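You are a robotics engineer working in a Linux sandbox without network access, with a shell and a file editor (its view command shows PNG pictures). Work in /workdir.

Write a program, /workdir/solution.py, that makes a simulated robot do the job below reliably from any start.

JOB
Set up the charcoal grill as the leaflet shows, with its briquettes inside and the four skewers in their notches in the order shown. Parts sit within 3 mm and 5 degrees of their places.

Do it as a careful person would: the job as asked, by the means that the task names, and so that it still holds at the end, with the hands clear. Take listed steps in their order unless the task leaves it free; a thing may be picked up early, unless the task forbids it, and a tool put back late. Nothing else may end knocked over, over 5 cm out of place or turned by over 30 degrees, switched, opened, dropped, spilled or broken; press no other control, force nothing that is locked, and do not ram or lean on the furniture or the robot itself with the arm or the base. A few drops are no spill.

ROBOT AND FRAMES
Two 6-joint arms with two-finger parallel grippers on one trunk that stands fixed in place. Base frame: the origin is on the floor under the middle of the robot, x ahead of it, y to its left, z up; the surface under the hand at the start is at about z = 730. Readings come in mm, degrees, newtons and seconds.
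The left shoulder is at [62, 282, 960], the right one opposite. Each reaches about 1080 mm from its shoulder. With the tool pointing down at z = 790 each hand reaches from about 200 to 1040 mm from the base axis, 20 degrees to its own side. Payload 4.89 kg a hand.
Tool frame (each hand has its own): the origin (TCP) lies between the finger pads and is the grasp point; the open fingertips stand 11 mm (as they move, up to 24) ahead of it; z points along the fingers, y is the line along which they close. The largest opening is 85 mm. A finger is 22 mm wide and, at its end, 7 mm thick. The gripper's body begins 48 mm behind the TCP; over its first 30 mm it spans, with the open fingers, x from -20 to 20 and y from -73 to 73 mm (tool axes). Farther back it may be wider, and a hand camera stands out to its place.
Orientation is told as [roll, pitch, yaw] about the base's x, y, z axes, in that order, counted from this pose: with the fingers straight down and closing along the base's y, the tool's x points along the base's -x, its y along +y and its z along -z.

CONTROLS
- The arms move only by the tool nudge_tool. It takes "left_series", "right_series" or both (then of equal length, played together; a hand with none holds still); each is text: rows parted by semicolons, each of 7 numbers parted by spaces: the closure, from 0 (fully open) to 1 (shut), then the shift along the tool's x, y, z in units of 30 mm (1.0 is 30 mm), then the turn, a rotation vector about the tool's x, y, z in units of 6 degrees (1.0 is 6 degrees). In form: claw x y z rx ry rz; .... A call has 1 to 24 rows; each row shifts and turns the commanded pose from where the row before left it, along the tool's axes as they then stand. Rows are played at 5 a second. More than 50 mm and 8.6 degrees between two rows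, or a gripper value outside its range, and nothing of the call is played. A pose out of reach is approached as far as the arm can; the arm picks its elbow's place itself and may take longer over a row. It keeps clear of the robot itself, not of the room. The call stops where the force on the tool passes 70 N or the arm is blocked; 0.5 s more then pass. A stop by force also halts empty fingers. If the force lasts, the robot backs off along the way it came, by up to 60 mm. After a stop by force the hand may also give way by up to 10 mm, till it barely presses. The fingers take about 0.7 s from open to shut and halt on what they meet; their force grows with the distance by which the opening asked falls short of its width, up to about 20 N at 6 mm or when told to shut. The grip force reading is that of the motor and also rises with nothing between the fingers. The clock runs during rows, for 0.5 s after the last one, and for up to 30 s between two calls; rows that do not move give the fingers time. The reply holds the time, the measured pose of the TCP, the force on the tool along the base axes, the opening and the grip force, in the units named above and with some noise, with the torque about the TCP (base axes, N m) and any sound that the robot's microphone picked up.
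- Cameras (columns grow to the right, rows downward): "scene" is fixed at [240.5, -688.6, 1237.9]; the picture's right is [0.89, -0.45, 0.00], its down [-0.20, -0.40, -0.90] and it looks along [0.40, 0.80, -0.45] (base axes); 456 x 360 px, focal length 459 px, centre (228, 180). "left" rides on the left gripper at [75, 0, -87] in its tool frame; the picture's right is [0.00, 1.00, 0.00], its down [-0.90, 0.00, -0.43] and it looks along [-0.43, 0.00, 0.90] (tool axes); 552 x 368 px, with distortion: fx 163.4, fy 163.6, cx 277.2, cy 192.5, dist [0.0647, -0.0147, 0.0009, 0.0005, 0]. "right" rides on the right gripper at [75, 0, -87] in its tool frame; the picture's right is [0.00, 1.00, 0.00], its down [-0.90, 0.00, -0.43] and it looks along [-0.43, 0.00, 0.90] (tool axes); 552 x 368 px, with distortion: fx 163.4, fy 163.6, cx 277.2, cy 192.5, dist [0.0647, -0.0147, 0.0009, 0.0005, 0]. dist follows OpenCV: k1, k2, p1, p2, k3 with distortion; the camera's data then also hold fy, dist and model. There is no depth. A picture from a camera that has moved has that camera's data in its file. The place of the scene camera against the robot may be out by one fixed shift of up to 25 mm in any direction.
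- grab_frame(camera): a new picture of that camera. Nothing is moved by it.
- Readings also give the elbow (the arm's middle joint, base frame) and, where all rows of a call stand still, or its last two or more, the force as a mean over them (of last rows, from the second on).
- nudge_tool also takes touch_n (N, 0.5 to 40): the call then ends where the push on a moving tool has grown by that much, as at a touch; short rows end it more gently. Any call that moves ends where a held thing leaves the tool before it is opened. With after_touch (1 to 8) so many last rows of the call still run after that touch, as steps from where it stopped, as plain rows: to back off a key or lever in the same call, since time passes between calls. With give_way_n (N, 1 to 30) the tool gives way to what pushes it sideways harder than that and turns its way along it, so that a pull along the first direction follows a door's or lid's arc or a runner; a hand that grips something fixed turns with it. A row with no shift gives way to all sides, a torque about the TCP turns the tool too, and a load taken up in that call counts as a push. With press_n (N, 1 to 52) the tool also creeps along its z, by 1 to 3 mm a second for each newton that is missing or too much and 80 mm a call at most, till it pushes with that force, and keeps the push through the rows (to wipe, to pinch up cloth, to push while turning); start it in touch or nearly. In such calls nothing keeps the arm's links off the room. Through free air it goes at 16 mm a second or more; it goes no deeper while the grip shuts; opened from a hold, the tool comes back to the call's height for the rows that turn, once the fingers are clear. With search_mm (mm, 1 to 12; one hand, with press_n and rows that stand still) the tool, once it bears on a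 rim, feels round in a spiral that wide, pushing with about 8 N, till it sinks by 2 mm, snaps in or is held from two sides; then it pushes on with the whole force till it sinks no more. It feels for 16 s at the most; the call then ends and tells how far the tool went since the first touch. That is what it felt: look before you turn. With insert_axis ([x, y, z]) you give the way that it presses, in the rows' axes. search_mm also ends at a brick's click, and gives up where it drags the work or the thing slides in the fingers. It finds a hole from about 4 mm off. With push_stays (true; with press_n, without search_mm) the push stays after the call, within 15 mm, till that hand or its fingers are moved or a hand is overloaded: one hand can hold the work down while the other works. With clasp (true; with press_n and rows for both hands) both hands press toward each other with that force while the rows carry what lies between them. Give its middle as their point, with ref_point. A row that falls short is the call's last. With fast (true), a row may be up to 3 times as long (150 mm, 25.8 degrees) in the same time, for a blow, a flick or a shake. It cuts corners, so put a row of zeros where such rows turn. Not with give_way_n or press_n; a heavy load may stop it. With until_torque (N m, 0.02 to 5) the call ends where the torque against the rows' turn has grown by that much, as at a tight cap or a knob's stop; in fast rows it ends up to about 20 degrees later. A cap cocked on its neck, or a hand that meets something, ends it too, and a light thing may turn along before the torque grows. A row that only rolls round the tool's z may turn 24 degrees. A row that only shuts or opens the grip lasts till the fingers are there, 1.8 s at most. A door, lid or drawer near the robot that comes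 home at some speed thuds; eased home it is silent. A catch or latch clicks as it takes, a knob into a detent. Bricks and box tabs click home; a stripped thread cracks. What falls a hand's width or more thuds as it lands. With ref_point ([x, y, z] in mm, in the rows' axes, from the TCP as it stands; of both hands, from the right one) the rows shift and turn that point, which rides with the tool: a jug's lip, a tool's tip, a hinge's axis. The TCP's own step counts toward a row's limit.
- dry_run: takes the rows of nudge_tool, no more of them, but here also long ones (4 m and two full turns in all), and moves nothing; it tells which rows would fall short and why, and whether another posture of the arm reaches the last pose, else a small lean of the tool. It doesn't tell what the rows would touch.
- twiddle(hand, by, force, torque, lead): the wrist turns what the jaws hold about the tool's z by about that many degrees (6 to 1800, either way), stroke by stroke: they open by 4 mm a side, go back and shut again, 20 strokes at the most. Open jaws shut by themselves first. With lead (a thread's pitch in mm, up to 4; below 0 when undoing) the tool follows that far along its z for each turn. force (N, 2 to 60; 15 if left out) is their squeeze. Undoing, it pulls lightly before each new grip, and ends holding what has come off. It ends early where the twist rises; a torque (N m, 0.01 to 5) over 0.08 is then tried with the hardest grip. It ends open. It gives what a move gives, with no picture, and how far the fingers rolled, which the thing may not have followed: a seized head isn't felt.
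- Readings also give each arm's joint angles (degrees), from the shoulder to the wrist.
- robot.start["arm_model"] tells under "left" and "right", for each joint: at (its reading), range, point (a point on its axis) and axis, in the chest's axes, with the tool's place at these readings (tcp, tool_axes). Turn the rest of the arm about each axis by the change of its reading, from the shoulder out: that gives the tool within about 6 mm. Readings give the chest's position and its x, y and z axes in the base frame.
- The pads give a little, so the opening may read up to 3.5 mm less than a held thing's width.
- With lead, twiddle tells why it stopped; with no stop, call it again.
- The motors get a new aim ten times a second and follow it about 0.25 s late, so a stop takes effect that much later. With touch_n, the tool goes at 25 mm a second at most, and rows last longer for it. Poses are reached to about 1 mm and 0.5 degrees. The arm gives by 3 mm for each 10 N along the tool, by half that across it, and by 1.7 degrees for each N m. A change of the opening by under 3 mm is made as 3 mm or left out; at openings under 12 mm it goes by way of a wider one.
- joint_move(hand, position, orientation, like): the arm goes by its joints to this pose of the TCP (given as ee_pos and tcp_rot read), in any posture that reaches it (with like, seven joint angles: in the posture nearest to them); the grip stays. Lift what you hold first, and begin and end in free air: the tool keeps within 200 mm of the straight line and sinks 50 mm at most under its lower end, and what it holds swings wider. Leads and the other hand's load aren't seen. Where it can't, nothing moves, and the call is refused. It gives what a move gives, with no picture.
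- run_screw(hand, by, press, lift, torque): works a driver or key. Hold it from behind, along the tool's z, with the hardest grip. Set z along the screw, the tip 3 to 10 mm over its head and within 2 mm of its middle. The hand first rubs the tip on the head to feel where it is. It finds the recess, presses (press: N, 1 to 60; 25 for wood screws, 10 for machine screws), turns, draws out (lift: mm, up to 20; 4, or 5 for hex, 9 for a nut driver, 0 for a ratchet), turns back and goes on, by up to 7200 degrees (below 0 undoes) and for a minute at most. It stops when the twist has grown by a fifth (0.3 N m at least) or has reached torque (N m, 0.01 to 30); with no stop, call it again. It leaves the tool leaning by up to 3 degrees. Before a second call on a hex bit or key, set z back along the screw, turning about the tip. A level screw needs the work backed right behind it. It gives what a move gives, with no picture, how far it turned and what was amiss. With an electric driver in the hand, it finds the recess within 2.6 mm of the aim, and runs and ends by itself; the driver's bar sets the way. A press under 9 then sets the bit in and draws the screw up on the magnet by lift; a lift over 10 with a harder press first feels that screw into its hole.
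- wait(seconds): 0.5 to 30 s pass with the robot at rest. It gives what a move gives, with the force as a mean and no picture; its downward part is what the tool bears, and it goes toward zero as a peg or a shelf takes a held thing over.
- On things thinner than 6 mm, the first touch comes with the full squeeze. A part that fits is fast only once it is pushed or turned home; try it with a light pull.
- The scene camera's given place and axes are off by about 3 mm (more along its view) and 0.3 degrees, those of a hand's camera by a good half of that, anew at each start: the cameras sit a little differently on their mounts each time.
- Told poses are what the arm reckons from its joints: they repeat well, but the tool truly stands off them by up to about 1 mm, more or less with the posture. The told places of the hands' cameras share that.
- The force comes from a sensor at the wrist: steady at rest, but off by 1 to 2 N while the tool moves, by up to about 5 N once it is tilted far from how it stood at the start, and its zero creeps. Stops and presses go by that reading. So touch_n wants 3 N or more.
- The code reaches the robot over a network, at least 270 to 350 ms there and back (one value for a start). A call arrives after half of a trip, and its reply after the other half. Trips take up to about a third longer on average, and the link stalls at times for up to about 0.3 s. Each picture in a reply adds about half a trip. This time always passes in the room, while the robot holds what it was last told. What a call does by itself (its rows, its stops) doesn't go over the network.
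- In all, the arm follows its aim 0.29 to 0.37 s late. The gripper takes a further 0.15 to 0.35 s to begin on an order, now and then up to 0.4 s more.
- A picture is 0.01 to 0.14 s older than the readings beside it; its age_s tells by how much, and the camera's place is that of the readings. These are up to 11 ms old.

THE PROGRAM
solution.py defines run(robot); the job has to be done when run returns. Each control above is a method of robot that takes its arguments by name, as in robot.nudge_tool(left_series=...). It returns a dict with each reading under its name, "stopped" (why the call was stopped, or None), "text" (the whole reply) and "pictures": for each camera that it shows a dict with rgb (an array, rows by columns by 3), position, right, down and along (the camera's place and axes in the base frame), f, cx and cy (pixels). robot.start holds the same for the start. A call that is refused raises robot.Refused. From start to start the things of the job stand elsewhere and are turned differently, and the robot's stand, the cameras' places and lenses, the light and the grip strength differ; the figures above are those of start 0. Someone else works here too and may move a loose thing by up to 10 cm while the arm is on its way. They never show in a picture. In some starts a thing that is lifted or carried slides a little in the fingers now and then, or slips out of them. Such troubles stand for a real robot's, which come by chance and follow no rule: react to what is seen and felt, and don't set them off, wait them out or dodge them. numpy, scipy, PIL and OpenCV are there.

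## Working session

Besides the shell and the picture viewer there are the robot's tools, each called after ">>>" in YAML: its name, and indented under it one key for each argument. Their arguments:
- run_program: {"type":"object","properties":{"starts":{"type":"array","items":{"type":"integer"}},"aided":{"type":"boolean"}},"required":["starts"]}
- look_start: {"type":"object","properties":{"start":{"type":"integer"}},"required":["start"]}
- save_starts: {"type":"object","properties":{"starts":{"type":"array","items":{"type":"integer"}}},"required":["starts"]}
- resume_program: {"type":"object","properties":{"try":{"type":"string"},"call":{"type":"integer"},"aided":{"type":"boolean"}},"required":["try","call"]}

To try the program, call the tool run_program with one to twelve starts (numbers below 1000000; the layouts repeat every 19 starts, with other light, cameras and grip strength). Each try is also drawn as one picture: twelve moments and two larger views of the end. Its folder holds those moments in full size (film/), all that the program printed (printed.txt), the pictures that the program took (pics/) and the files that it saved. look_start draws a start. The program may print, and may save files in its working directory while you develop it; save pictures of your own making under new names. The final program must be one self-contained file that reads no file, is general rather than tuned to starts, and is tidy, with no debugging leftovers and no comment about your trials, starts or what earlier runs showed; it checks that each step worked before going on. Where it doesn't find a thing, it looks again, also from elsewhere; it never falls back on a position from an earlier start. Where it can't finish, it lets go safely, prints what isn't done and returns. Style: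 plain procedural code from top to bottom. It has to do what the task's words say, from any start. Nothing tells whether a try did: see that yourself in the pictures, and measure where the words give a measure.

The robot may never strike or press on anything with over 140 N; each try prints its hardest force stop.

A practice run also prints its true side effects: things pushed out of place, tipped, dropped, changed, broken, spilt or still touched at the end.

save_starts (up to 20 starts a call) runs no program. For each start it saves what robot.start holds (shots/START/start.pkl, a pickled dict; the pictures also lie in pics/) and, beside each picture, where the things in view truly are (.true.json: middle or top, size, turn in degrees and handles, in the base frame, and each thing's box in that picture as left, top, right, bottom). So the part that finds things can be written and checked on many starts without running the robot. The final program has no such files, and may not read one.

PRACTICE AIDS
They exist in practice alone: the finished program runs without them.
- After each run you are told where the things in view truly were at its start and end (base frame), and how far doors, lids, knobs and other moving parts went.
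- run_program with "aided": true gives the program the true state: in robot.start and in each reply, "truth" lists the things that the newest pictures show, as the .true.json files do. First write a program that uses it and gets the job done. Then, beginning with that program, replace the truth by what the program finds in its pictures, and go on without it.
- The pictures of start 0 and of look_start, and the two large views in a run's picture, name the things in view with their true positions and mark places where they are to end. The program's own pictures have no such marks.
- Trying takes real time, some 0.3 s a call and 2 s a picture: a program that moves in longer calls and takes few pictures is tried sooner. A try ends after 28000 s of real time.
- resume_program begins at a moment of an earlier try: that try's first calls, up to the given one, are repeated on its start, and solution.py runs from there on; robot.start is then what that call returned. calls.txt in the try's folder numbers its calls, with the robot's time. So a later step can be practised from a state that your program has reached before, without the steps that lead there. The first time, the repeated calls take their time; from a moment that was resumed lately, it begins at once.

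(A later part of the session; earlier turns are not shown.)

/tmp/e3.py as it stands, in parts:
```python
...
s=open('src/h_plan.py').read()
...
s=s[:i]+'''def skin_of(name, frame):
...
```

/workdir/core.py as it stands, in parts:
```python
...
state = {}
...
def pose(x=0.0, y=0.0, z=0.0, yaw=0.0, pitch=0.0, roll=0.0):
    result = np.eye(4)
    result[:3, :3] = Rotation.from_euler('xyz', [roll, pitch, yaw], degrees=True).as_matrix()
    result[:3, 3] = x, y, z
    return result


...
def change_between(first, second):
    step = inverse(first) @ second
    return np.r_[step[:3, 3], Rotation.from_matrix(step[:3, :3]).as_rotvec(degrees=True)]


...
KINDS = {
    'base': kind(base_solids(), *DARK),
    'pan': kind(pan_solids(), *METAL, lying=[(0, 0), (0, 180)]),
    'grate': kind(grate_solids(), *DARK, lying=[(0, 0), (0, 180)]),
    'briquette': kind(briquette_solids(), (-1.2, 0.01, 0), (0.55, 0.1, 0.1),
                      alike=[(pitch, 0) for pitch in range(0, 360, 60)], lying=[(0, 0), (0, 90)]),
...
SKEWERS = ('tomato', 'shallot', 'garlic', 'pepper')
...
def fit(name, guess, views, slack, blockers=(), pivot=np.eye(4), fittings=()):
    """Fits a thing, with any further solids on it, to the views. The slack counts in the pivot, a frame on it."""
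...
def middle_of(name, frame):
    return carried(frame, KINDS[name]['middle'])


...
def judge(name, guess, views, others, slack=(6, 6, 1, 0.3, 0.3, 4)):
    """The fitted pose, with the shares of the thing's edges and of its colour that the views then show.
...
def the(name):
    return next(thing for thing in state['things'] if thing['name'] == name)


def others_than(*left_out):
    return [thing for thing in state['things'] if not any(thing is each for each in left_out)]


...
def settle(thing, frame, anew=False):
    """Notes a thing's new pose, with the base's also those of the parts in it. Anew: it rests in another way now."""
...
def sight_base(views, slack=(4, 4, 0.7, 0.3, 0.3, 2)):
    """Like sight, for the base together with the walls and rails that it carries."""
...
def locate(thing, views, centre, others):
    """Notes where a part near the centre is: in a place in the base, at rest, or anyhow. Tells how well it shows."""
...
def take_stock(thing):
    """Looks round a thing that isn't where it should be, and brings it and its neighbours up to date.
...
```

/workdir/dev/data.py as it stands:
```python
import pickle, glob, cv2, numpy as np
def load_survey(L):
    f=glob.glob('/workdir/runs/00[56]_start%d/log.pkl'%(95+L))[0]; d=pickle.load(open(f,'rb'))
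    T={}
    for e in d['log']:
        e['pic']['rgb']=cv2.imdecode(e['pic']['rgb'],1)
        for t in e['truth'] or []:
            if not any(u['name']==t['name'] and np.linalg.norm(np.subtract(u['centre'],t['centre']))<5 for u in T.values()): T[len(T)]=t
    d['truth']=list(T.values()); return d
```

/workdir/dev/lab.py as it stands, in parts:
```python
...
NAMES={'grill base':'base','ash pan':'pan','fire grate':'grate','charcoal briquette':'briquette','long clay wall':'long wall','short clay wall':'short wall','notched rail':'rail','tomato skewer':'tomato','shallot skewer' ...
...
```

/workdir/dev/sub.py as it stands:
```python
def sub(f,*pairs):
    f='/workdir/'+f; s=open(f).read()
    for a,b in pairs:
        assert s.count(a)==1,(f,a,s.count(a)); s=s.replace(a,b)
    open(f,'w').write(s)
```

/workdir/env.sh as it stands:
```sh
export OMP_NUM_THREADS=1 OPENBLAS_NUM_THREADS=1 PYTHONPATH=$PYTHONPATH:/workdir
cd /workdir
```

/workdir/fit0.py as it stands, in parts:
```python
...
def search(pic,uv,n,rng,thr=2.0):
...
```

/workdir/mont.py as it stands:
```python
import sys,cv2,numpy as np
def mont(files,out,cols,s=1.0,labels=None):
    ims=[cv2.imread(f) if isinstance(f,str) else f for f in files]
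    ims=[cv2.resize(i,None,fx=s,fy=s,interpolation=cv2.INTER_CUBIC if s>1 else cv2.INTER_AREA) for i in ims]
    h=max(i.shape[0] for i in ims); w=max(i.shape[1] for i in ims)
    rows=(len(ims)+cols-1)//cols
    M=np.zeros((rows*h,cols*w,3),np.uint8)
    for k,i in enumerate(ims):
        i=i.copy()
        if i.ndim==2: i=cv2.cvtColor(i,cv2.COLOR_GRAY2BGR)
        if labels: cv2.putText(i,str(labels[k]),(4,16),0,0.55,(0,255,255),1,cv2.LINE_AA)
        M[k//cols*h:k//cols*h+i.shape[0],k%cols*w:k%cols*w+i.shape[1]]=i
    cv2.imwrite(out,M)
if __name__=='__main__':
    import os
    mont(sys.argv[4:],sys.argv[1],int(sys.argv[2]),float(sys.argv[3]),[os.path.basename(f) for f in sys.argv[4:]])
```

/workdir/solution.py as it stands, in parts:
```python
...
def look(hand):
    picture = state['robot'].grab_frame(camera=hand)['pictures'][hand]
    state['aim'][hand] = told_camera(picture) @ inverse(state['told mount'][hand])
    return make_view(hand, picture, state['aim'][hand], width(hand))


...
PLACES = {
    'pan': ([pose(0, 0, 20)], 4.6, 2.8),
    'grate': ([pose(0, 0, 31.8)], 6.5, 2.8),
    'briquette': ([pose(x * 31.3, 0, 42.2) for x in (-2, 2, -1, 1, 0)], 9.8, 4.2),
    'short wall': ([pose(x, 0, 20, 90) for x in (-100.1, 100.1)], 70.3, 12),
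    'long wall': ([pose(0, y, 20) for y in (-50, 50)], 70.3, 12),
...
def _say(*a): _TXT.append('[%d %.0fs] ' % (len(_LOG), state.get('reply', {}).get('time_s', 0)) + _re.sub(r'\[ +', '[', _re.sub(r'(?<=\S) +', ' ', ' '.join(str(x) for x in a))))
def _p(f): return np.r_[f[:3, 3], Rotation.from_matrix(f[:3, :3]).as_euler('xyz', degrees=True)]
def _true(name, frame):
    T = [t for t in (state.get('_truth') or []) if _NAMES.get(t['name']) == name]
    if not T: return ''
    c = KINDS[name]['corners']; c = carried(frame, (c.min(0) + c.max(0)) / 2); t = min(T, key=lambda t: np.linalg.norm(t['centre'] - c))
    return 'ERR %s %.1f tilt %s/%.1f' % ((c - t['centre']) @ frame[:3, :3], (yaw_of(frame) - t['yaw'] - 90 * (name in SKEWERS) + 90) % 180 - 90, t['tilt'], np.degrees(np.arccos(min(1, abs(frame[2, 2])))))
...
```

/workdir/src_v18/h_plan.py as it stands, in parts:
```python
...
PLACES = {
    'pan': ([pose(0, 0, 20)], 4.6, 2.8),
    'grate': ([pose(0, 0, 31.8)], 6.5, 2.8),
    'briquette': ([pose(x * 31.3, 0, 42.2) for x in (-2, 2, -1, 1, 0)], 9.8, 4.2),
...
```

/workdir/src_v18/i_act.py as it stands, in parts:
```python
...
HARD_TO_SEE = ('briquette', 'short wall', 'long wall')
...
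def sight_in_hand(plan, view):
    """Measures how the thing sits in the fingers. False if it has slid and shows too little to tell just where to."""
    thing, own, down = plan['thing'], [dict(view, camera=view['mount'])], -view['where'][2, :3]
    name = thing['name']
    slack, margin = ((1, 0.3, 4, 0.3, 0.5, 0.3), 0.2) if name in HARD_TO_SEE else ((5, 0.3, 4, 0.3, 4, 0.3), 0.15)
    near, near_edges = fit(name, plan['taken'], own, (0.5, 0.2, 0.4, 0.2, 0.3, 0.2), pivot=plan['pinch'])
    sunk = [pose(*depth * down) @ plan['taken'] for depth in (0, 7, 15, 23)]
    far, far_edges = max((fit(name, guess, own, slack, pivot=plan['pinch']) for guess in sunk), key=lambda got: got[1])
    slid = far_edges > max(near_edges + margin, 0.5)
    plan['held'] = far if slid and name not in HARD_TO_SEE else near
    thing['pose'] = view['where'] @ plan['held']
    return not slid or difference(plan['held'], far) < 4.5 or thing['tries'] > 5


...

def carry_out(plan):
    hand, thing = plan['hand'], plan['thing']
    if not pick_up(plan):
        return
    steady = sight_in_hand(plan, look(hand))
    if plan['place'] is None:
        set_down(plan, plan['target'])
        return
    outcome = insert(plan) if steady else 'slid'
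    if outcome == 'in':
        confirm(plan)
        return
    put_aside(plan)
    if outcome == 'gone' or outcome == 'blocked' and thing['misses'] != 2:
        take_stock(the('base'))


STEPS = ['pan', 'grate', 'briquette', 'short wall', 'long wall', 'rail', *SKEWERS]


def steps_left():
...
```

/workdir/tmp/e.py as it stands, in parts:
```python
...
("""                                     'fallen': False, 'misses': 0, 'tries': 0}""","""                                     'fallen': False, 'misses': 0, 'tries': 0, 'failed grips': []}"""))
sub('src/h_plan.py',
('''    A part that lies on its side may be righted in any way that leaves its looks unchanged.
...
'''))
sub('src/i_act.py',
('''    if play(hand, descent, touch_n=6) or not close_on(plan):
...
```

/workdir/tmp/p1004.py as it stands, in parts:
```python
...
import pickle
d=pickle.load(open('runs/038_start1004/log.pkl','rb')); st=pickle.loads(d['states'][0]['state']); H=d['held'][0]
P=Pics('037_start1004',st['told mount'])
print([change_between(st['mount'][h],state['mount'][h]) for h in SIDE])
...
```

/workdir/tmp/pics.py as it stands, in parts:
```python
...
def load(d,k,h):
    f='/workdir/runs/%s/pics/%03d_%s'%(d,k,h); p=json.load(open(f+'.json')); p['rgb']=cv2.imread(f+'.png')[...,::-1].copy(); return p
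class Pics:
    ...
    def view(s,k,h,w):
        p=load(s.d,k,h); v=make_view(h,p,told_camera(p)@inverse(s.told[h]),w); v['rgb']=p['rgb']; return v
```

```bash
cd /workdir && . ./env.sh && cat > dev/seats.py <<'E'
"""Per kind: let-go heights, in-hand verdicts and the confirm look, from harness logs."""
import sys,re,glob,numpy as np,collections
np.set_printoptions(precision=1,suppress=True,linewidth=220)
Z={'pan':20,'grate':31.8,'briquette':42.2,'short wall':20,'long wall':20,'rail':90.3}
vec=lambda s:np.array([float(x) for x in s.split()])
LG=collections.defaultdict(list); CF=collections.defaultdict(list); SL=collections.defaultdict(list); BL=collections.Counter(); N=collections.Counter(); MG=collections.defaultdict(list)
for f in sorted(sum([glob.glob('runs/%s_*/log.txt'%r) for r in sys.argv[1:]],[])):
    L=open(f).read().split('\n'); tag=f.split('/')[1].replace('_start',':')
    for i,l in enumerate(L):
        m=re.search(r'==== plan (\D+?) \[',l)
        if m: name=m[1]
        g=re.search(r'let go at \[(.*?)\]',l)
        if g and any('insert -> in' in x for x in L[i:i+4]):
            N[name]+=1; LG[name].append((vec(g[1])[2]-Z.get(name,98.3),tag))
            for x in L[i:i+10]:
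                j=re.search(r'judge[12] %s d \[(.*?)\] (\S+) (\S+)(?: ERR \[(.*?)\])?'%name,x)
                if j: CF[name].append((vec(j[1]),float(j[2]),tag,j[4])); break
        h=re.search(r'HELD (\D+?) (True|False) d \[(.*?)\] w.*?(?:ERR \[(.*?)\])',l)
        if h:
            F=[re.search(r'fit \D+? d \[(.*?)\] (\S+)',x) for x in L[max(i-40,0):i]]; F=[x for x in F if x]
            n=5*(6 if h[1] in('garlic','pepper') else 1); F=F[-5:]
            if len(F)==5:
                e=[float(x[2]) for x in F]; b=1+int(np.argmax(e[1:])); MG[h[1]].append((e[b]-e[0],e[b],tag,l.split(']')[0]+']',h[2],vec(h[3]),vec(h[4]),vec(F[b][1]),b))
for k in LG:
    v=sorted(LG[k]); print(k,N[k],'let go',np.percentile([a for a,_ in v],[0,5,50,95,99,100]),v[-3:])
    d=np.abs([c[0] for c in CF[k]]); print('   confirm 50',np.percentile(d,50,0),'95',np.percentile(d,95,0),'max',d.max(0),'edges',np.percentile([c[1] for c in CF[k]],[0,5,50])*100)
for k in MG:
    print(k,len(MG[k]),'margins',np.percentile([m[0] for m in MG[k]],[50,90,97,99])*100)
    if k in ('pan','grate','rail'):
        for m in sorted(MG[k],key=lambda m:-m[0])[:9]: print('     %.2f %.2f'%m[:2],*m[2:])
E
python dev/seats.py 026 027 028 030 031 032 033 035 036 038
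```

```text
pan 68 let go [-0.9 -0.5  0.3  1.   1.1  1.1] [(np.float64(1.0), '036:917'), (np.float64(1.1000000000000014), '028:716'), (np.float64(1.1000000000000014), '033:844')]
   confirm 50 [0.4 0.8 0.5 1.3 0.3 0.1] 95 [1.  1.3 2.2 2.3 0.7 0.4] max [2.6 1.4 2.4 2.7 1.5 0.5] edges [53. 62. 77.]
grate 64 let go [-0.2  0.   0.4  0.9  1.1  1.2] [(np.float64(1.0999999999999979), '026:603'), (np.float64(1.0999999999999979), '033:839'), (np.float64(1.1999999999999993), '028:715')]
   confirm 50 [0.3 0.3 0.9 0.1 0.2 0.2] 95 [0.8 0.8 1.5 0.4 0.4 0.4] max [0.8 1.4 2.6 0.6 0.6 0.6] edges [72.  76.  86.5]
briquette 325 let go [-1.1  0.   1.4  2.3  3.3  3.9] [(np.float64(3.5), '032:834'), (np.float64(3.6999999999999957), '032:832'), (np.float64(3.8999999999999986), '028:714')]
   confirm 50 [1.  0.3 1.2 0.2 0.7 0.3] 95 [2.6 1.  2.9 0.5 2.9 1.6] max [4.4 1.8 4.  0.7 3.9 4.3] edges [47. 64. 86.]
short wall 132 let go [-1.  -0.6  0.3  3.   4.7 11.6] [(np.float64(4.100000000000001), '032:834'), (np.float64(5.0), '032:832'), (np.float64(11.600000000000001), '033:844')]
   confirm 50 [0.9 0.3 0.3 0.2 0.5 0.2] 95 [1.6 0.6 0.8 0.4 1.  0.5] max [2.  0.8 1.5 0.8 1.4 0.6] edges [85.  88.6 95.5]
long wall 130 let go [-1.7 -1.1  0.2  1.8  4.1 10.5] [(np.float64(3.6999999999999993), '032:825'), (np.float64(4.199999999999999), '033:840'), (np.float64(10.5), '033:846')]
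   confirm 50 [0.3 0.5 0.3 0.4 0.1 0.1] 95 [1.5 1.8 1.1 1.2 0.4 0.3] max [1.7 4.4 1.6 2.8 1.4 0.4] edges [79. 90. 98.]
rail 104 let go [-1.3 -0.4  0.6  1.9  2.3  2.8] [(np.float64(2.0), '036:915'), (np.float64(2.299999999999997), '036:919'), (np.float64(2.799999999999997), '032:832')]
   confirm 50 [0.3 0.3 0.7 0.5 0.3 0.1] 95 [0.9 0.7 1.9 1.3 0.8 0.4] max [1.3 1.1 2.3 2.1 1.2 0.5] edges [71. 74. 82.]
tomato 52 let go [-0.6 -0.3  0.7  1.8  2.2  2.7] [(np.float64(1.7999999999999972), '032:835'), (np.float64(1.7999999999999972), '033:840'), (np.float64(2.700000000000003), '028:716')]
   confirm 50 [1.2 0.2 2.9 0.1 1.1 0.2] 95 [1.9 0.7 3.5 0.5 1.7 2.3] max [5.5 1.  4.2 0.7 1.8 2.4] edges [71.  74.1 83. ]
shallot 52 let go [-2.  -0.8 -0.3  0.4  0.4  0.5] [(np.float64(0.4000000000000057), '033:841'), (np.float64(0.4000000000000057), '036:912'), (np.float64(0.5), '026:611')]
   confirm 50 [0.6 0.2 0.9 0.1 0.5 0.1] 95 [2.2 0.7 1.6 0.3 1.  2.1] max [6.5 0.9 1.8 0.5 1.6 2.7] edges [56.  69.7 84. ]
garlic 47 let go [-1.3 -1.  -0.2  0.7  1.   1. ] [(np.float64(0.7000000000000028), '032:830'), (np.float64(1.0), '032:834'), (np.float64(1.0), '036:915')]
   confirm 50 [0.3 0.3 0.5 1.6 0.8 0.3] 95 [0.9 0.9 1.6 2.4 1.6 0.9] max [1.3 1.  3.3 2.4 2.1 2.3] edges [70.  76.3 82. ]
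pepper 52 let go [-1.1  0.5  1.2  2.2  2.5  2.8] [(np.float64(2.200000000000003), '032:826'), (np.float64(2.299999999999997), '036:915'), (np.float64(2.799999999999997), '032:829')]
   confirm 50 [0.3 0.4 0.8 0.5 0.4 0.2] 95 [0.9 0.9 1.4 1.2 1.2 0.5] max [1.1 1.2 2.5 1.6 1.9 0.9] edges [70.  75.  80.5]
pan 221 margins [ 1.   8.  16.8 23.2]
     0.34 0.66 036:918 [46 120s] True [-0.1 -0.1 -5.3 -0.  -0.2  0.1] [-0.1 -1.   4.6] [-0.1 -0.1 -5.3 -0.  -0.2  0.1] 1
     0.25 0.67 026:603 [45 112s] False [ 0.2  0.1 -3.3 -0.   0.5  0. ] [-0.6  0.2  4.1] [ 0.2  0.1 -3.3 -0.   0.5  0. ] 1
     0.24 0.61 036:918 [43 113s] True [-0.2 -0.2 -6.6 -0.   0.6 -0.1] [ 0.1 -0.5  5.4] [-0.4 -0.5  0.4 -0.   0.6 -0.1] 2
     0.20 0.67 031:820 [42 110s] True [ 0.3 -0.5 -3.9 -0.   0.3 -0.1] [-0.7 -1.   2.1] [ 0.3 -0.5 -3.9 -0.   0.3 -0.1] 1
     0.19 0.68 028:719 [43 110s] True [ 2.8 -0.2 -1.   0.  -0.5  0.1] [ 2.5 -1.4 -0.8] [ 2.8 -0.2 -1.   0.  -0.5  0.1] 1
     0.19 0.67 032:834 [46 119s] True [ 0.3  0.4 -3.3  0.   0.2  0.1] [-0.1  0.8  2.8] [ 0.3  0.4 -3.3  0.   0.2  0.1] 1
     0.18 0.65 032:825 [45 112s] True [-0.5  0.  -3.2  0.1 -0.1 -0.1] [-0.2 -0.3  2.8] [-0.5  0.  -3.2  0.1 -0.1 -0.1] 1
     0.16 0.68 033:846 [40 106s] True [ 1.5 -0.3 -0.7  0.1 -0.5  0.2] [-0.3  0.  -1.4] [ 1.5 -0.3  6.3  0.1 -0.5  0.2] 2
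     0.14 0.59 028:712 [42 105s] True [ 0.2 -0.  -0.6 -0.  -0.1 -0.1] [-0.  -0.2  0.7] [-0.1 -0.3  5.2 -0.1  0.7 -0.2] 2
grate 201 margins [0. 2. 3. 4.]
     0.34 0.73 032:834 [70 169s] True [ 0.1 -1.  -3.7 -3.3  0.   0. ] [-0.7 -0.4  3.4] [ 0.1 -1.  -3.7 -3.3  0.   0. ] 1
     0.32 0.69 032:834 [67 162s] True [ 0.1 -1.  -3.6 -3.2  0.1 -0. ] [-0.7  0.3  3.9] [ 0.1 -1.  -3.6 -3.2  0.1 -0. ] 1
     0.04 0.80 026:603 [64 148s] True [ 0.2  0.   0.1  0.  -0.   0.1] [ 0.1  0.1 -0.1] [ 0.3  0.   0.2  0.  -0.1  0.1] 1
     0.04 0.74 028:716 [67 159s] True [ 0.1  0.5 -0.  -0.   0.  -0.1] [ 0.1 -0.3  0.7] [ 0.   0.9  6.7  0.2  0.1 -0. ] 2
     0.04 0.87 031:816 [79 197s] True [ 0.5 -0.1 -0.7 -0.1  0.2 -0. ] [-1.5 -0.9  1. ] [ 0.6 -0.1 -0.9 -0.1  0.2 -0. ] 1
     0.04 0.71 032:834 [65 156s] True [ 0.   0.1 -0.  -0.1  0.  -0.1] [-0.9 -0.3 -0.5] [ 0.1  0.2 -0.  -0.1  0.  -0.1] 1
     0.03 0.78 028:716 [65 153s] True [-0.   0.7 -0.1 -0.   0.1 -0.1] [0.3 0.5 1.1] [-0.   1.1 -0.5  0.   0.1 -0.1] 1
     0.03 0.81 028:720 [67 163s] True [-0.   0.2  0.2  0.1  0.2 -0.1] [ 0.1 -0.5 -1. ] [ 0.   0.2  0.2  0.4  0.3 -0.1] 1
     0.03 0.79 035:904 [132 354s] True [-0.   0.1 -0.3 -0.   0.   0.1] [-0.8 -0.4 -1. ] [-0.   0.1  6.6 -0.  -0.   0.1] 2
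briquette 1133 margins [ 0.  10.  45.1 77.7]
short wall 434 margins [ 4.  20.4 28.  40.4]
shallot 158 margins [ 1.   7.  17.9 32.3]
long wall 424 margins [ 3.  14.  22.3 45.7]
rail 336 margins [ 2.   6.  10.  17.9]
     0.23 0.86 033:840 [456 1137s] True [ 0.2 -0.  -3.4 -0.  -0.4  0.1] [0.7 1.2 4.1] [ 0.2  0.   3.6 -0.  -0.4  0.1] 2
     0.21 0.85 033:840 [454 1135s] True [ 0.2 -0.  -3.4 -0.  -0.4  0.1] [0.8 1.  3.8] [ 0.2 -0.   3.6 -0.  -0.4  0.1] 2
     0.19 0.77 032:832 [351 742s] True [ 0.8 -0.2 -2.7  0.1  1.3 -0.1] [-1.1 -0.6  2.7] [ 0.8 -0.2 -2.7  0.1  1.3 -0.1] 1
     0.19 0.77 036:915 [335 759s] True [ 0.7  0.1 -2.  -0.   0.7  0. ] [-0.5  0.2  3.1] [ 0.7  0.1 -2.  -0.   0.7  0. ] 1
     0.16 0.74 036:915 [338 764s] True [ 0.7  0.2 -2.2 -0.   0.6  0.1] [-0.3  0.5  2.9] [ 0.7  0.2 -2.2 -0.   0.6  0.1] 1
     0.16 0.82 036:915 [342 770s] True [ 0.   0.1 -2.7 -0.1  0.3  0.1] [-0.3  0.9  2.6] [ 0.   0.1 -2.7 -0.1  0.3  0.1] 1
     0.12 0.81 033:844 [534 1334s] True [-0.5  0.   0.4  0.   0.2  0. ] [ 2.  -1.6 -0.2] [-0.9  0.   1.2  0.   0.7  0. ] 1
     0.12 0.78 033:844 [481 1218s] True [ 0.  -0.1 -0.1 -0.  -0.3 -0. ] [0.9 0.9 2.9] [-0.1 -0.1  5.1 -0.1  0.3 -0. ] 2
     0.12 0.78 036:915 [344 772s] True [ 0.5  0.1 -0.1 -0.  -0.2  0. ] [-0.2  0.8  2.8] [ 0.1  0.1  4.2 -0.   0.4  0.1] 2
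tomato 157 margins [ 0.   9.  14.  28.3]
```

```bash
cd /workdir && . ./env.sh && cat dev/lab.py | head -30; cat > dev/heldx.py <<'E'
from dev.rl import *
import pickle
out=[]
for d in sorted(sum([glob.glob('runs/%s_*/log.pkl'%r) for r in sys.argv[1:]],[])):
    s=d.split('/')[1]
    try: R=Run(s)
    except Exception as e: print(s,'skip',e); continue
    last=None
    for h in R.d['held']:
        n=h['name']
        if n not in('pan','grate','rail'): continue
        if R.log[h['k']-1][0]!='grab_frame': continue
        v=R.view(h['k']); own=[dict(v,camera=v['mount'])]; down=-v['where'][2,:3]
        if not v['truth'] or not any(NAMES.get(t['name'])==n for t in v['truth']): continue
        c=KINDS[n]['middle']; T=min((t for t in v['truth'] if NAMES.get(t['name'])==n),key=lambda t:np.linalg.norm(t['centre']-v['where'][:3,3]))
        r=dict(run=s,k=h['k'],name=n,first=last is not h['taken'],taken=h['taken'],pinch=h['pinch'],where=v['where'],true=np.array(T['centre']),tilt=T['tilt']); last=h['taken']
        r['near']=fit(n,h['taken'],own,(0.5,0.2,0.4,0.2,0.3,0.2),pivot=h['pinch'])
        for key,sl in (('old',(5,.3,4,.3,4,.3)),('new',(0.8,.3,4,.3,4,.3))):
            r[key]=max((fit(n,pose(*dp*down)@h['taken'],own,sl,pivot=h['pinch']) for dp in (0,7,15,23)),key=lambda o:o[1])
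        out.append(r)
    print(s,len(out),flush=True); pickle.dump(out,open('tmp/heldx.pkl','wb'))
E
time python -m dev.heldx 026 027 028 031 032 033 035 036 2>&1 | tail -3
```

```text
import sys, glob, time, os
sys.path[:0]=['/workdir','/workdir/dev']
from data import *
from mont import mont
for f in sorted(glob.glob('/workdir/src/[a-y]_*.py')): exec(compile(open(f).read(),f,'exec'))
np.set_printoptions(precision=2,suppress=True,linewidth=160)
NAMES={'grill base':'base','ash pan':'pan','fire grate':'grate','charcoal briquette':'briquette','long clay wall':'long wall','short clay wall':'short wall','notched rail':'rail','tomato skewer':'tomato','shallot skewer':'shallot','garlic skewer':'garlic','chilli skewer':'pepper'}
def tpose(t):
    n=NAMES.get(t['name'],t['name']); x,y,z=t['centre']
    if n in('tomato','shallot','garlic','pepper'): return n,pose(x,y,z,t['yaw']+90)
    return n,pose(x,y,t['foot_top_z'][0],t['yaw'])
def overlay(view,items,scale=2,g=0.7,crop=True,mask=False):
    im=cv2.resize((255*(np.clip(view['image'],0,255)[...,::-1]/255.)**g).astype(np.uint8),None,fx=scale,fy=scale,interpolation=cv2.INTER_CUBIC); Q=[]
    for k,(n,f) in enumerate(items):
        tc=inverse(view['camera'])@f; P,_,_=visible_edges(KINDS[n]['solids'] if isinstance(n,str) else n,inverse(tc)[:3,3],0.012/scale*2)
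        q=np.round((project(view['lens'],carried(tc,P))+.5)*scale-.5).astype(int); ok=(q[:,0]>=0)&(q[:,0]<im.shape[1])&(q[:,1]>=0)&(q[:,1]<im.shape[0])
        im[q[ok,1],q[ok,0]]=[(0,255,0),(255,0,255),(0,255,255),(255,255,0)][k%4]; Q.append(q[ok])
    if mask:
        m=cv2.resize(view['free'],im.shape[1::-1])>0.5; im[m^cv2.erode(m.astype(np.uint8),np.ones((3,3))).astype(bool)]=(0,0,255)
    if crop and Q and len(np.vstack(Q)):
        Q=np.vstack(Q); lo=np.maximum(Q.min(0)-20,0); hi=Q.max(0)+20; im=im[lo[1]:hi[1],lo[0]:hi[0]]
    return im
def survey_views(L,calib=True):
    d=load_survey(L); state.update(mount={h:CAMERA_MOUNT for h in SIDE},white={}); info={}
    mk=lambda e:dict(make_view(e['hand'],e['pic'],e['H'],85),tag=e['tag'])
    for h in SIDE:
        V=[mk(e) for e in d['log'] if e['hand']==h]
        state['white'][h]=np.median([v['table'][1:] for v in V],0)
        if calib: state['mount'][h],info[h]=calibrate_camera(V[1:])
    d['views']=[mk(e) for e in d['log']]; d['info']=info; return d
036_start921 725
036_start922 737
036_start925 749
real	6m40.083s
user	6m19.763s
sys	0m10.762s
```

```bash
cd /workdir && . ./env.sh && cat > tmp/hx.py <<'E'
from core import *
import pickle
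np.set_printoptions(precision=1,suppress=True,linewidth=200)
D=pickle.load(open('tmp/heldx.pkl','rb'))
for n in ('pan','grate','rail'):
    R=[r for r in D if r['name']==n]; print(n,len(R))
    def err(r,f): w=r['where']@f; return (middle_of(n,w)-r['true'])@w[:3,:3]
    for key in ('old','new'):
        E=np.array([err(r,r[key][0] if r[key][1]>max(r['near'][1]+0.15,0.5) else r['near'][0]) for r in R])
        print('  ',key,'err95',np.percentile(np.abs(E),95,0),'max',np.abs(E).max(0),'far-only max dx',max(abs(change_between(r['taken'],r[key][0])[0]) for r in R).round(1), 'margins',np.percentile([r[key][1]-r['near'][1] for r in R],[50,90,95])*100)
    for r in R:
        if max(r['old'][1],r['new'][1])-r['near'][1]>0.12 or abs(err(r,r['taken'])[[0,2]]).max()>2.8:
            print('     ',r['run'],r['k'],'nominal',err(r,r['taken']),'%.2f'%r['near'][1],'| old %.2f'%r['old'][1],change_between(r['taken'],r['old'][0])[[0,2,4]],'| new %.2f'%r['new'][1],change_between(r['taken'],r['new'][0])[[0,2,4]])
E
python -m tmp.hx
```

```text
pan 215
   old err95 [1.9 1.4 1.7] max [5.2 1.7 2.5] far-only max dx 3.5 margins [ 1.4  8.6 11.6]
   new err95 [1.9 1.3 1.7] max [2.6 1.6 2.5] far-only max dx 2.3 margins [ 1.2  8.1 11.9]
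      026_start603 45 nominal [-0.6  0.2  4.1] 0.42 | old 0.67 [ 0.2 -3.3  0.5] | new 0.68 [ 0.2 -3.3  0.5]
      028_start712 42 nominal [-0.  -0.2  0.7] 0.45 | old 0.59 [ 0.  -1.8  0.7] | new 0.58 [ 0.  -1.8  0.8]
      028_start713 42 nominal [0.4 0.1 0. ] 0.44 | old 0.58 [-0.3 -1.  -1.3] | new 0.59 [-0.4 -1.  -1.5]
      028_start719 43 nominal [ 2.5 -1.4 -0.8] 0.49 | old 0.68 [ 2.8 -1.  -0.5] | new 0.64 [-0.2 -0.8 -0.7]
      031_start819 42 nominal [ 0.6 -0.2 -0.4] 0.50 | old 0.62 [-0.4 -1.3 -0.9] | new 0.63 [-0.4 -1.3 -0.9]
      031_start820 42 nominal [-0.7 -1.   2.1] 0.47 | old 0.67 [ 0.3 -3.9  0.3] | new 0.68 [ 0.3 -4.   0.3]
      032_start825 45 nominal [-0.2 -0.3  2.8] 0.47 | old 0.65 [-0.5 -3.2 -0.1] | new 0.66 [-0.4 -3.2 -0.1]
      032_start834 46 nominal [-0.1  0.8  2.8] 0.48 | old 0.67 [ 0.3 -3.3  0.2] | new 0.68 [ 0.3 -3.4  0.3]
      033_start846 40 nominal [-0.3  0.  -1.4] 0.52 | old 0.68 [ 1.5 -0.7 -0.5] | new 0.65 [ 1.2 -0.7 -0.5]
      036_start918 43 nominal [ 0.1 -0.5  5.4] 0.37 | old 0.61 [-0.2 -6.6  0.6] | new 0.61 [-0.2 -6.6  0.6]
      036_start918 46 nominal [-0.1 -1.   4.6] 0.32 | old 0.66 [-0.1 -5.3 -0.2] | new 0.66 [-0.1 -5.3 -0.2]
grate 198
   old err95 [1.3 1.1 1.1] max [2.  1.8 1.7] far-only max dx 1.0 margins [0.3 1.9 2.5]
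   new err95 [1.3 1.1 1.1] max [2.  1.8 1.7] far-only max dx 1.0 margins [0.3 1.8 1.9]
      032_start834 67 nominal [-0.7  0.3  3.9] 0.37 | old 0.69 [ 0.1 -3.6  0.1] | new 0.69 [ 0.1 -3.7  0.1]
      032_start834 70 nominal [-0.7 -0.4  3.4] 0.39 | old 0.73 [ 0.1 -3.7  0. ] | new 0.73 [ 0.1 -3.6  0.1]
rail 336
   old err95 [1.8 1.3 1.4] max [2.6 2.1 3. ] far-only max dx 1.6 margins [1.6 5.5 7.8]
   new err95 [1.8 1.3 1.4] max [2.6 2.1 3. ] far-only max dx 1.4 margins [1.7 5.5 8.5]
      032_start831 328 nominal [ 3.  -0.3  0.7] 0.80 | old 0.83 [-0.4  0.1 -0.3] | new 0.82 [-0.4  0.1 -0.3]
      032_start832 351 nominal [-1.1 -0.6  2.7] 0.58 | old 0.77 [ 0.8 -2.7  1.3] | new 0.77 [ 0.8 -2.7  1.2]
      032_start832 354 nominal [-1.5 -1.   2.9] 0.68 | old 0.76 [ 0.2 -3.2  0.4] | new 0.77 [ 0.2 -3.2  0.4]
      033_start840 454 nominal [0.8 1.  3.8] 0.64 | old 0.85 [ 0.2 -3.4 -0.4] | new 0.85 [ 0.2 -3.4 -0.4]
      033_start840 456 nominal [0.7 1.2 4.1] 0.63 | old 0.86 [ 0.2 -3.4 -0.4] | new 0.86 [ 0.2 -3.4 -0.4]
      033_start844 481 nominal [0.9 0.9 2.9] 0.66 | old 0.78 [-0.2 -1.9  0.3] | new 0.78 [-0.2 -1.8  0.4]
      033_start844 484 nominal [-0.1  0.7  2.9] 0.72 | old 0.82 [-0.2 -1.8  0.4] | new 0.83 [-0.2 -1.8  0.4]
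      033_start844 490 nominal [0.2 0.2 2.8] 0.76 | old 0.84 [-0.1 -1.6  0. ] | new 0.85 [-0.1 -1.7 -0. ]
      036_start915 335 nominal [-0.5  0.2  3.1] 0.58 | old 0.77 [ 0.7 -2.   0.7] | new 0.78 [ 0.3 -2.4  0.1]
      036_start915 338 nominal [-0.3  0.5  2.9] 0.58 | old 0.74 [ 0.7 -2.2  0.6] | new 0.77 [ 0.3 -2.5  0. ]
      036_start915 342 nominal [-0.3  0.9  2.6] 0.66 | old 0.82 [ 0.  -2.7  0.3] | new 0.81 [-0.  -2.8  0.3]
      036_start915 344 nominal [-0.2  0.8  2.8] 0.66 | old 0.78 [ 0.  -2.8  0.4] | new 0.76 [ 0.2 -2.5  0.7]
```

```bash
cd /workdir && . ./env.sh && cat > tmp/p1004b.py <<'E'
from tmp.pics import *
import pickle
d=pickle.load(open('runs/038_start1004/log.pkl','rb')); st=pickle.loads(d['states'][0]['state']); H=d['held'][0]
P=Pics('037_start1004',st['told mount'])
v=P.view(60,'left',76); own=[dict(v,camera=v['mount'])]
for sx in (0.6,0.8,1,1.3):
    n,e=fit('pan',H['taken'],own,(sx,0.3,4,0.3,4,0.3),pivot=H['pinch']); print(sx,'far',change_between(H['taken'],n),round(e,2))
state.update({k:st[k] for k in('things','table','parked','held')})
base=the('base'); pan=the('pan')
for ks in ((148,151,153,155),(194,196,198,200),(237,240,242,244)):
    V=[P.view(k,'left',0) for k in ks]
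    pan['place']=pose(0,0,20,180); settle(base,base['pose'])
    print(sight_base(V,(12,12,0.7,0.3,0.3,6)),base['pose'][:3,3])
    for sl in ((2,2,0.7,0.3,0.3,2),(4,4,2,2,2,4),(1.5,1.5,.5,.3,.3,1)):
        f,e,c=judge('pan',pan['pose'],V,others_than(pan),sl); print('  ',sl,change_between(pan['pose'],f),round(e,2),round(c,2))
    m=locate(pan,V,base['pose'][:2,3],others_than(pan)); print('   locate',round(m,2),pan['place'] is not None,change_between(base['pose']@pose(0,0,20,180),pan['pose']))
E
python -m tmp.p1004b
python - <<'E'
import re,glob,numpy as np,collections
np.set_printoptions(precision=1,suppress=True,linewidth=200)
D=collections.defaultdict(list)
for f in sorted(sum([glob.glob('runs/%s_*/log.txt'%r) for r in '026 027 028 031 032 033 035 036'.split()],[])):
    L=open(f).read().split('\n')
    i=max([i for i,l in enumerate(L) if 'TAKE STOCK base' in l],default=None)
    if i is None or any('TROUBLE' in l or '==== plan' in l for l in L[i:]): continue
    for l in L[i:]:
        if 'locate' in l: break
        j=re.search(r'judge4 (\D+?) d \[(.*?)\] (\S+)',l)
        if j: D[j[1]].append([float(x) for x in j[2].split()]+[float(j[3])*100])
for k,v in D.items(): v=np.array(v); print(k,len(v),'95',np.percentile(np.abs(v),95,0),'max',np.abs(v).max(0),'min edges',v[:,6].min())
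E
```

```text
0.6 far [ 0.7 -0.1 -2.   0.1  0.2 -0.3] 0.61
0.8 far [-0.3 -0.1 -1.9  0.1  0.1 -0.3] 0.59
1 far [ 0.7 -0.1 -2.   0.   0.2 -0.3] 0.61
1.3 far [ 0.2 -0.1 -1.9  0.1  0.3 -0.3] 0.59
True [669.3  99.3 729.3]
   (2, 2, 0.7, 0.3, 0.3, 2) [-2.9  1.   1.6 -0.  -0.1 -0.3] 0.5 0.99
   (4, 4, 2, 2, 2, 4) [-3.1  0.7  3.5 -0.2  0.3 -0.2] 0.55 1.0
   (1.5, 1.5, 0.5, 0.3, 0.3, 1) [-2.7  0.8  0.7 -0.  -0.  -0.4] 0.43 0.99
   locate 0.77 True [ -2.7   1.2   0.7  -0.1   0.1 179.6]
True [669.4  99.6 729.2]
   (2, 2, 0.7, 0.3, 0.3, 2) [-2.8  0.6  1.7 -0.  -0.1  0.1] 0.52 0.99
   (4, 4, 2, 2, 2, 4) [-3.1 -0.1  4.7 -0.1  1.6  0.4] 0.57 1.0
   (1.5, 1.5, 0.5, 0.3, 0.3, 1) [-2.8  0.8  0.7 -0.  -0.  -0. ] 0.47 0.99
   locate 0.77 True [-2.8  0.8  0.7 -0.  -0.  -0. ]
True [669.3  99.3 729.2]
   (2, 2, 0.7, 0.3, 0.3, 2) [-3.1  0.3  1.1 -0.1  0.  -0.3] 0.48 1.0
   (4, 4, 2, 2, 2, 4) [-3.1  0.4  3.6 -0.   0.3  0.1] 0.56 1.0
   (1.5, 1.5, 0.5, 0.3, 0.3, 1) [-2.8  0.4  0.5 -0.1  0.  -0.4] 0.43 0.99
   locate 0.73 True [-2.8  0.4  0.5 -0.1  0.  -0.4]
rack 62 95 [ 1.4  1.7  1.5  0.2  0.3  0.4 88. ] max [ 2.4  2.5  1.9  0.3  0.3  0.6 92. ] min edges 64.0
tomato 52 95 [ 1.4  1.2  2.2  0.   0.5  2.2 90. ] max [ 1.7  1.7  2.9  0.   0.6  2.4 92. ] min edges 72.0
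shallot 58 95 [ 2.   1.6  1.9  0.   0.4  2.  91. ] max [ 2.8  2.1  2.7  0.   0.6  2.7 93. ] min edges 76.0
garlic 52 95 [ 1.2  1.3  2.   0.1  0.4  0.9 86. ] max [ 1.5  2.1  2.3  0.1  0.5  1.9 87. ] min edges 70.0
pepper 52 95 [ 2.1  1.6  1.9  0.1  0.3  0.6 79. ] max [ 6.8  1.9  2.   0.1  0.5  0.9 82. ] min edges 61.0
short wall 140 95 [ 1.5  1.5  1.3  0.3  0.1  0.4 96. ] max [ 2.   1.8  1.7  0.6  0.2  1.1 99. ] min edges 55.00000000000001
long wall 136 95 [ 1.2  1.7  1.   0.3  0.2  0.4 97.2] max [  1.9   2.5   2.6   0.4   0.4   1.5 100. ] min edges 53.0
briquette 59 95 [ 2.   1.6  1.   0.1  0.1  1.1 91.1] max [ 2.4  5.7  1.2  0.4  0.2  1.8 99. ] min edges 48.0
rail 98 95 [ 1.4  1.8  1.3  0.1  0.2  0.4 79. ] max [ 1.8  2.3  2.   0.1  0.2  0.5 82. ] min edges 59.0
```

```bash
cd /workdir && . ./env.sh && cp -r src src_v18b && grep -h "insert -> blocked" -B60 runs/0{26,27,28,31,32,33,35,36}_*/log.txt | grep -c . ; python - <<'E'
import re,glob,collections
C=collections.Counter(); T=collections.Counter()
for f in sorted(sum([glob.glob('runs/%s_*/log.txt'%r) for r in '026 027 028 031 032 033 035 036'.split()],[])):
    for l in open(f):
        m=re.search(r'==== plan (\D+?) \[',l)
        if m: name=m[1]
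        m=re.search(r'insert -> (\w+)',l)
        if m:
            T[name]+=1
            if m[1]!='in': C[name,m[1]]+=1
print(T); print(C)
E
cat dev/sub.py; python - <<'E'
from dev.sub import sub
sub('src/i_act.py',
("""    slack, margin = ((1, 0.3, 4, 0.3, 0.5, 0.3), 0.2) if name in HARD_TO_SEE else ((5, 0.3, 4, 0.3, 4, 0.3), 0.15)
""","""    swing, margin = (0.5, 0.2) if name in HARD_TO_SEE else (4, 0.15)
    slack = (5 if name in SKEWERS else 1, 0.3, 4, 0.3, swing, 0.3)
"""),
("""def carry_out(plan):
""","""def carry_out(plan):
    \"\"\"Takes a part and fits it, or puts it down again. If the grate keeps being blocked, the pan is seated anew.\"\"\"
"""),
("""        take_stock(the('base'))


STEPS""","""        take_stock(the('base'))
    if outcome == 'blocked' and thing['name'] == 'grate' and thing['misses'] in (4, 8):
        the('pan')['place'] = None


STEPS"""))
sub('src/h_plan.py',("4.6, 2.8)","4.6, 1.9)"),("6.5, 2.8)","6.5, 1.9)"))
E
diff -r src_v18b src
```

```text
371
Counter({'briquette': 347, 'short wall': 140, 'long wall': 138, 'rail': 106, 'pan': 71, 'grate': 63, 'tomato': 52, 'shallot': 52, 'pepper': 52, 'garlic': 47})
Counter({('briquette', 'slid'): 23, ('long wall', 'slid'): 8, ('short wall', 'slid'): 8, ('pan', 'gone'): 5, ('briquette', 'blocked'): 4, ('rail', 'blocked'): 2})
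def sub(f,*pairs):
    f='/workdir/'+f; s=open(f).read()
    for a,b in pairs:
        assert s.count(a)==1,(f,a,s.count(a)); s=s.replace(a,b)
    open(f,'w').write(s)
diff -r src_v18b/h_plan.py src/h_plan.py
48,49c48,49
<     'pan': ([pose(0, 0, 20)], 4.6, 2.8),
<     'grate': ([pose(0, 0, 31.8)], 6.5, 2.8),
---
>     'pan': ([pose(0, 0, 20)], 4.6, 1.9),
>     'grate': ([pose(0, 0, 31.8)], 6.5, 1.9),
diff -r src_v18b/i_act.py src/i_act.py
59c59,60
<     slack, margin = ((1, 0.3, 4, 0.3, 0.5, 0.3), 0.2) if name in HARD_TO_SEE else ((5, 0.3, 4, 0.3, 4, 0.3), 0.15)
---
>     swing, margin = (0.5, 0.2) if name in HARD_TO_SEE else (4, 0.15)
>     slack = (5 if name in SKEWERS else 1, 0.3, 4, 0.3, swing, 0.3)
180a182
>     """Takes a part and fits it, or puts it down again. If the grate keeps being blocked, the pan is seated anew."""
194a197,198
>     if outcome == 'blocked' and thing['name'] == 'grate' and thing['misses'] in (4, 8):
>         the('pan')['place'] = None
```

```bash
cd /workdir && . ./env.sh && python - <<'E'
from dev.sub import sub
sub('src/i_act.py',("thing['misses'] in (4, 8)","thing['misses'] in (2, 6)"),("If the grate keeps being blocked,","If the grate is blocked,"))
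E
cat > tmp/inj_pan.py <<'E'

STEPS = STEPS[:2]
_inner_insert, _inner_sih, _CASE = insert, sight_in_hand, {}
def sight_in_hand(plan, view):
    r = _inner_sih(plan, view)
    if _CASE.get('on'): plan['held'] = plan['held'] @ pose(*_CASE['off'])
    return r
def insert(plan):
    first = plan['thing']['name'] == 'pan' and 'off' not in _CASE
    keep = PLACES['pan']
    if first:
        k = int(abs(the('base')['pose'][1, 3]) / 7 + abs(the('base')['pose'][0, 3]) / 11) % 8
        _CASE.update(on=True, off=[(5, 0, 0), (-5.5, 0, 0), (0, 4.5, 0), (5, 0, 0), (0, -4.5, 0), (5, 0, 0), (0, 4.5, 0), (4.5, 0, 0)][k], blind=k not in (0, 2))
        if _CASE['blind']: PLACES['pan'] = (keep[0], keep[1], 6)
        _say('!! CASE', _CASE)
    try: r = _inner_insert(plan)
    finally: _CASE['on'] = False; PLACES['pan'] = keep
    if first and r == 'in' and _CASE['blind']: _CASE['skip'] = True
    return r
_inner_confirm = confirm
def confirm(plan):
    if _CASE.pop('skip', False):
        look(plan['hand']); plan['thing'].update(place=plan['place'], pose=the('base')['pose'] @ plan['place']); _say('!! SEATED BLIND', _true('pan', plan['thing']['pose']))
    else: _inner_confirm(plan)
E
./build.sh && cat tmp/inj_pan.py >> solution.py && python -m py_compile solution.py
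```

```text
1684 core.py
```

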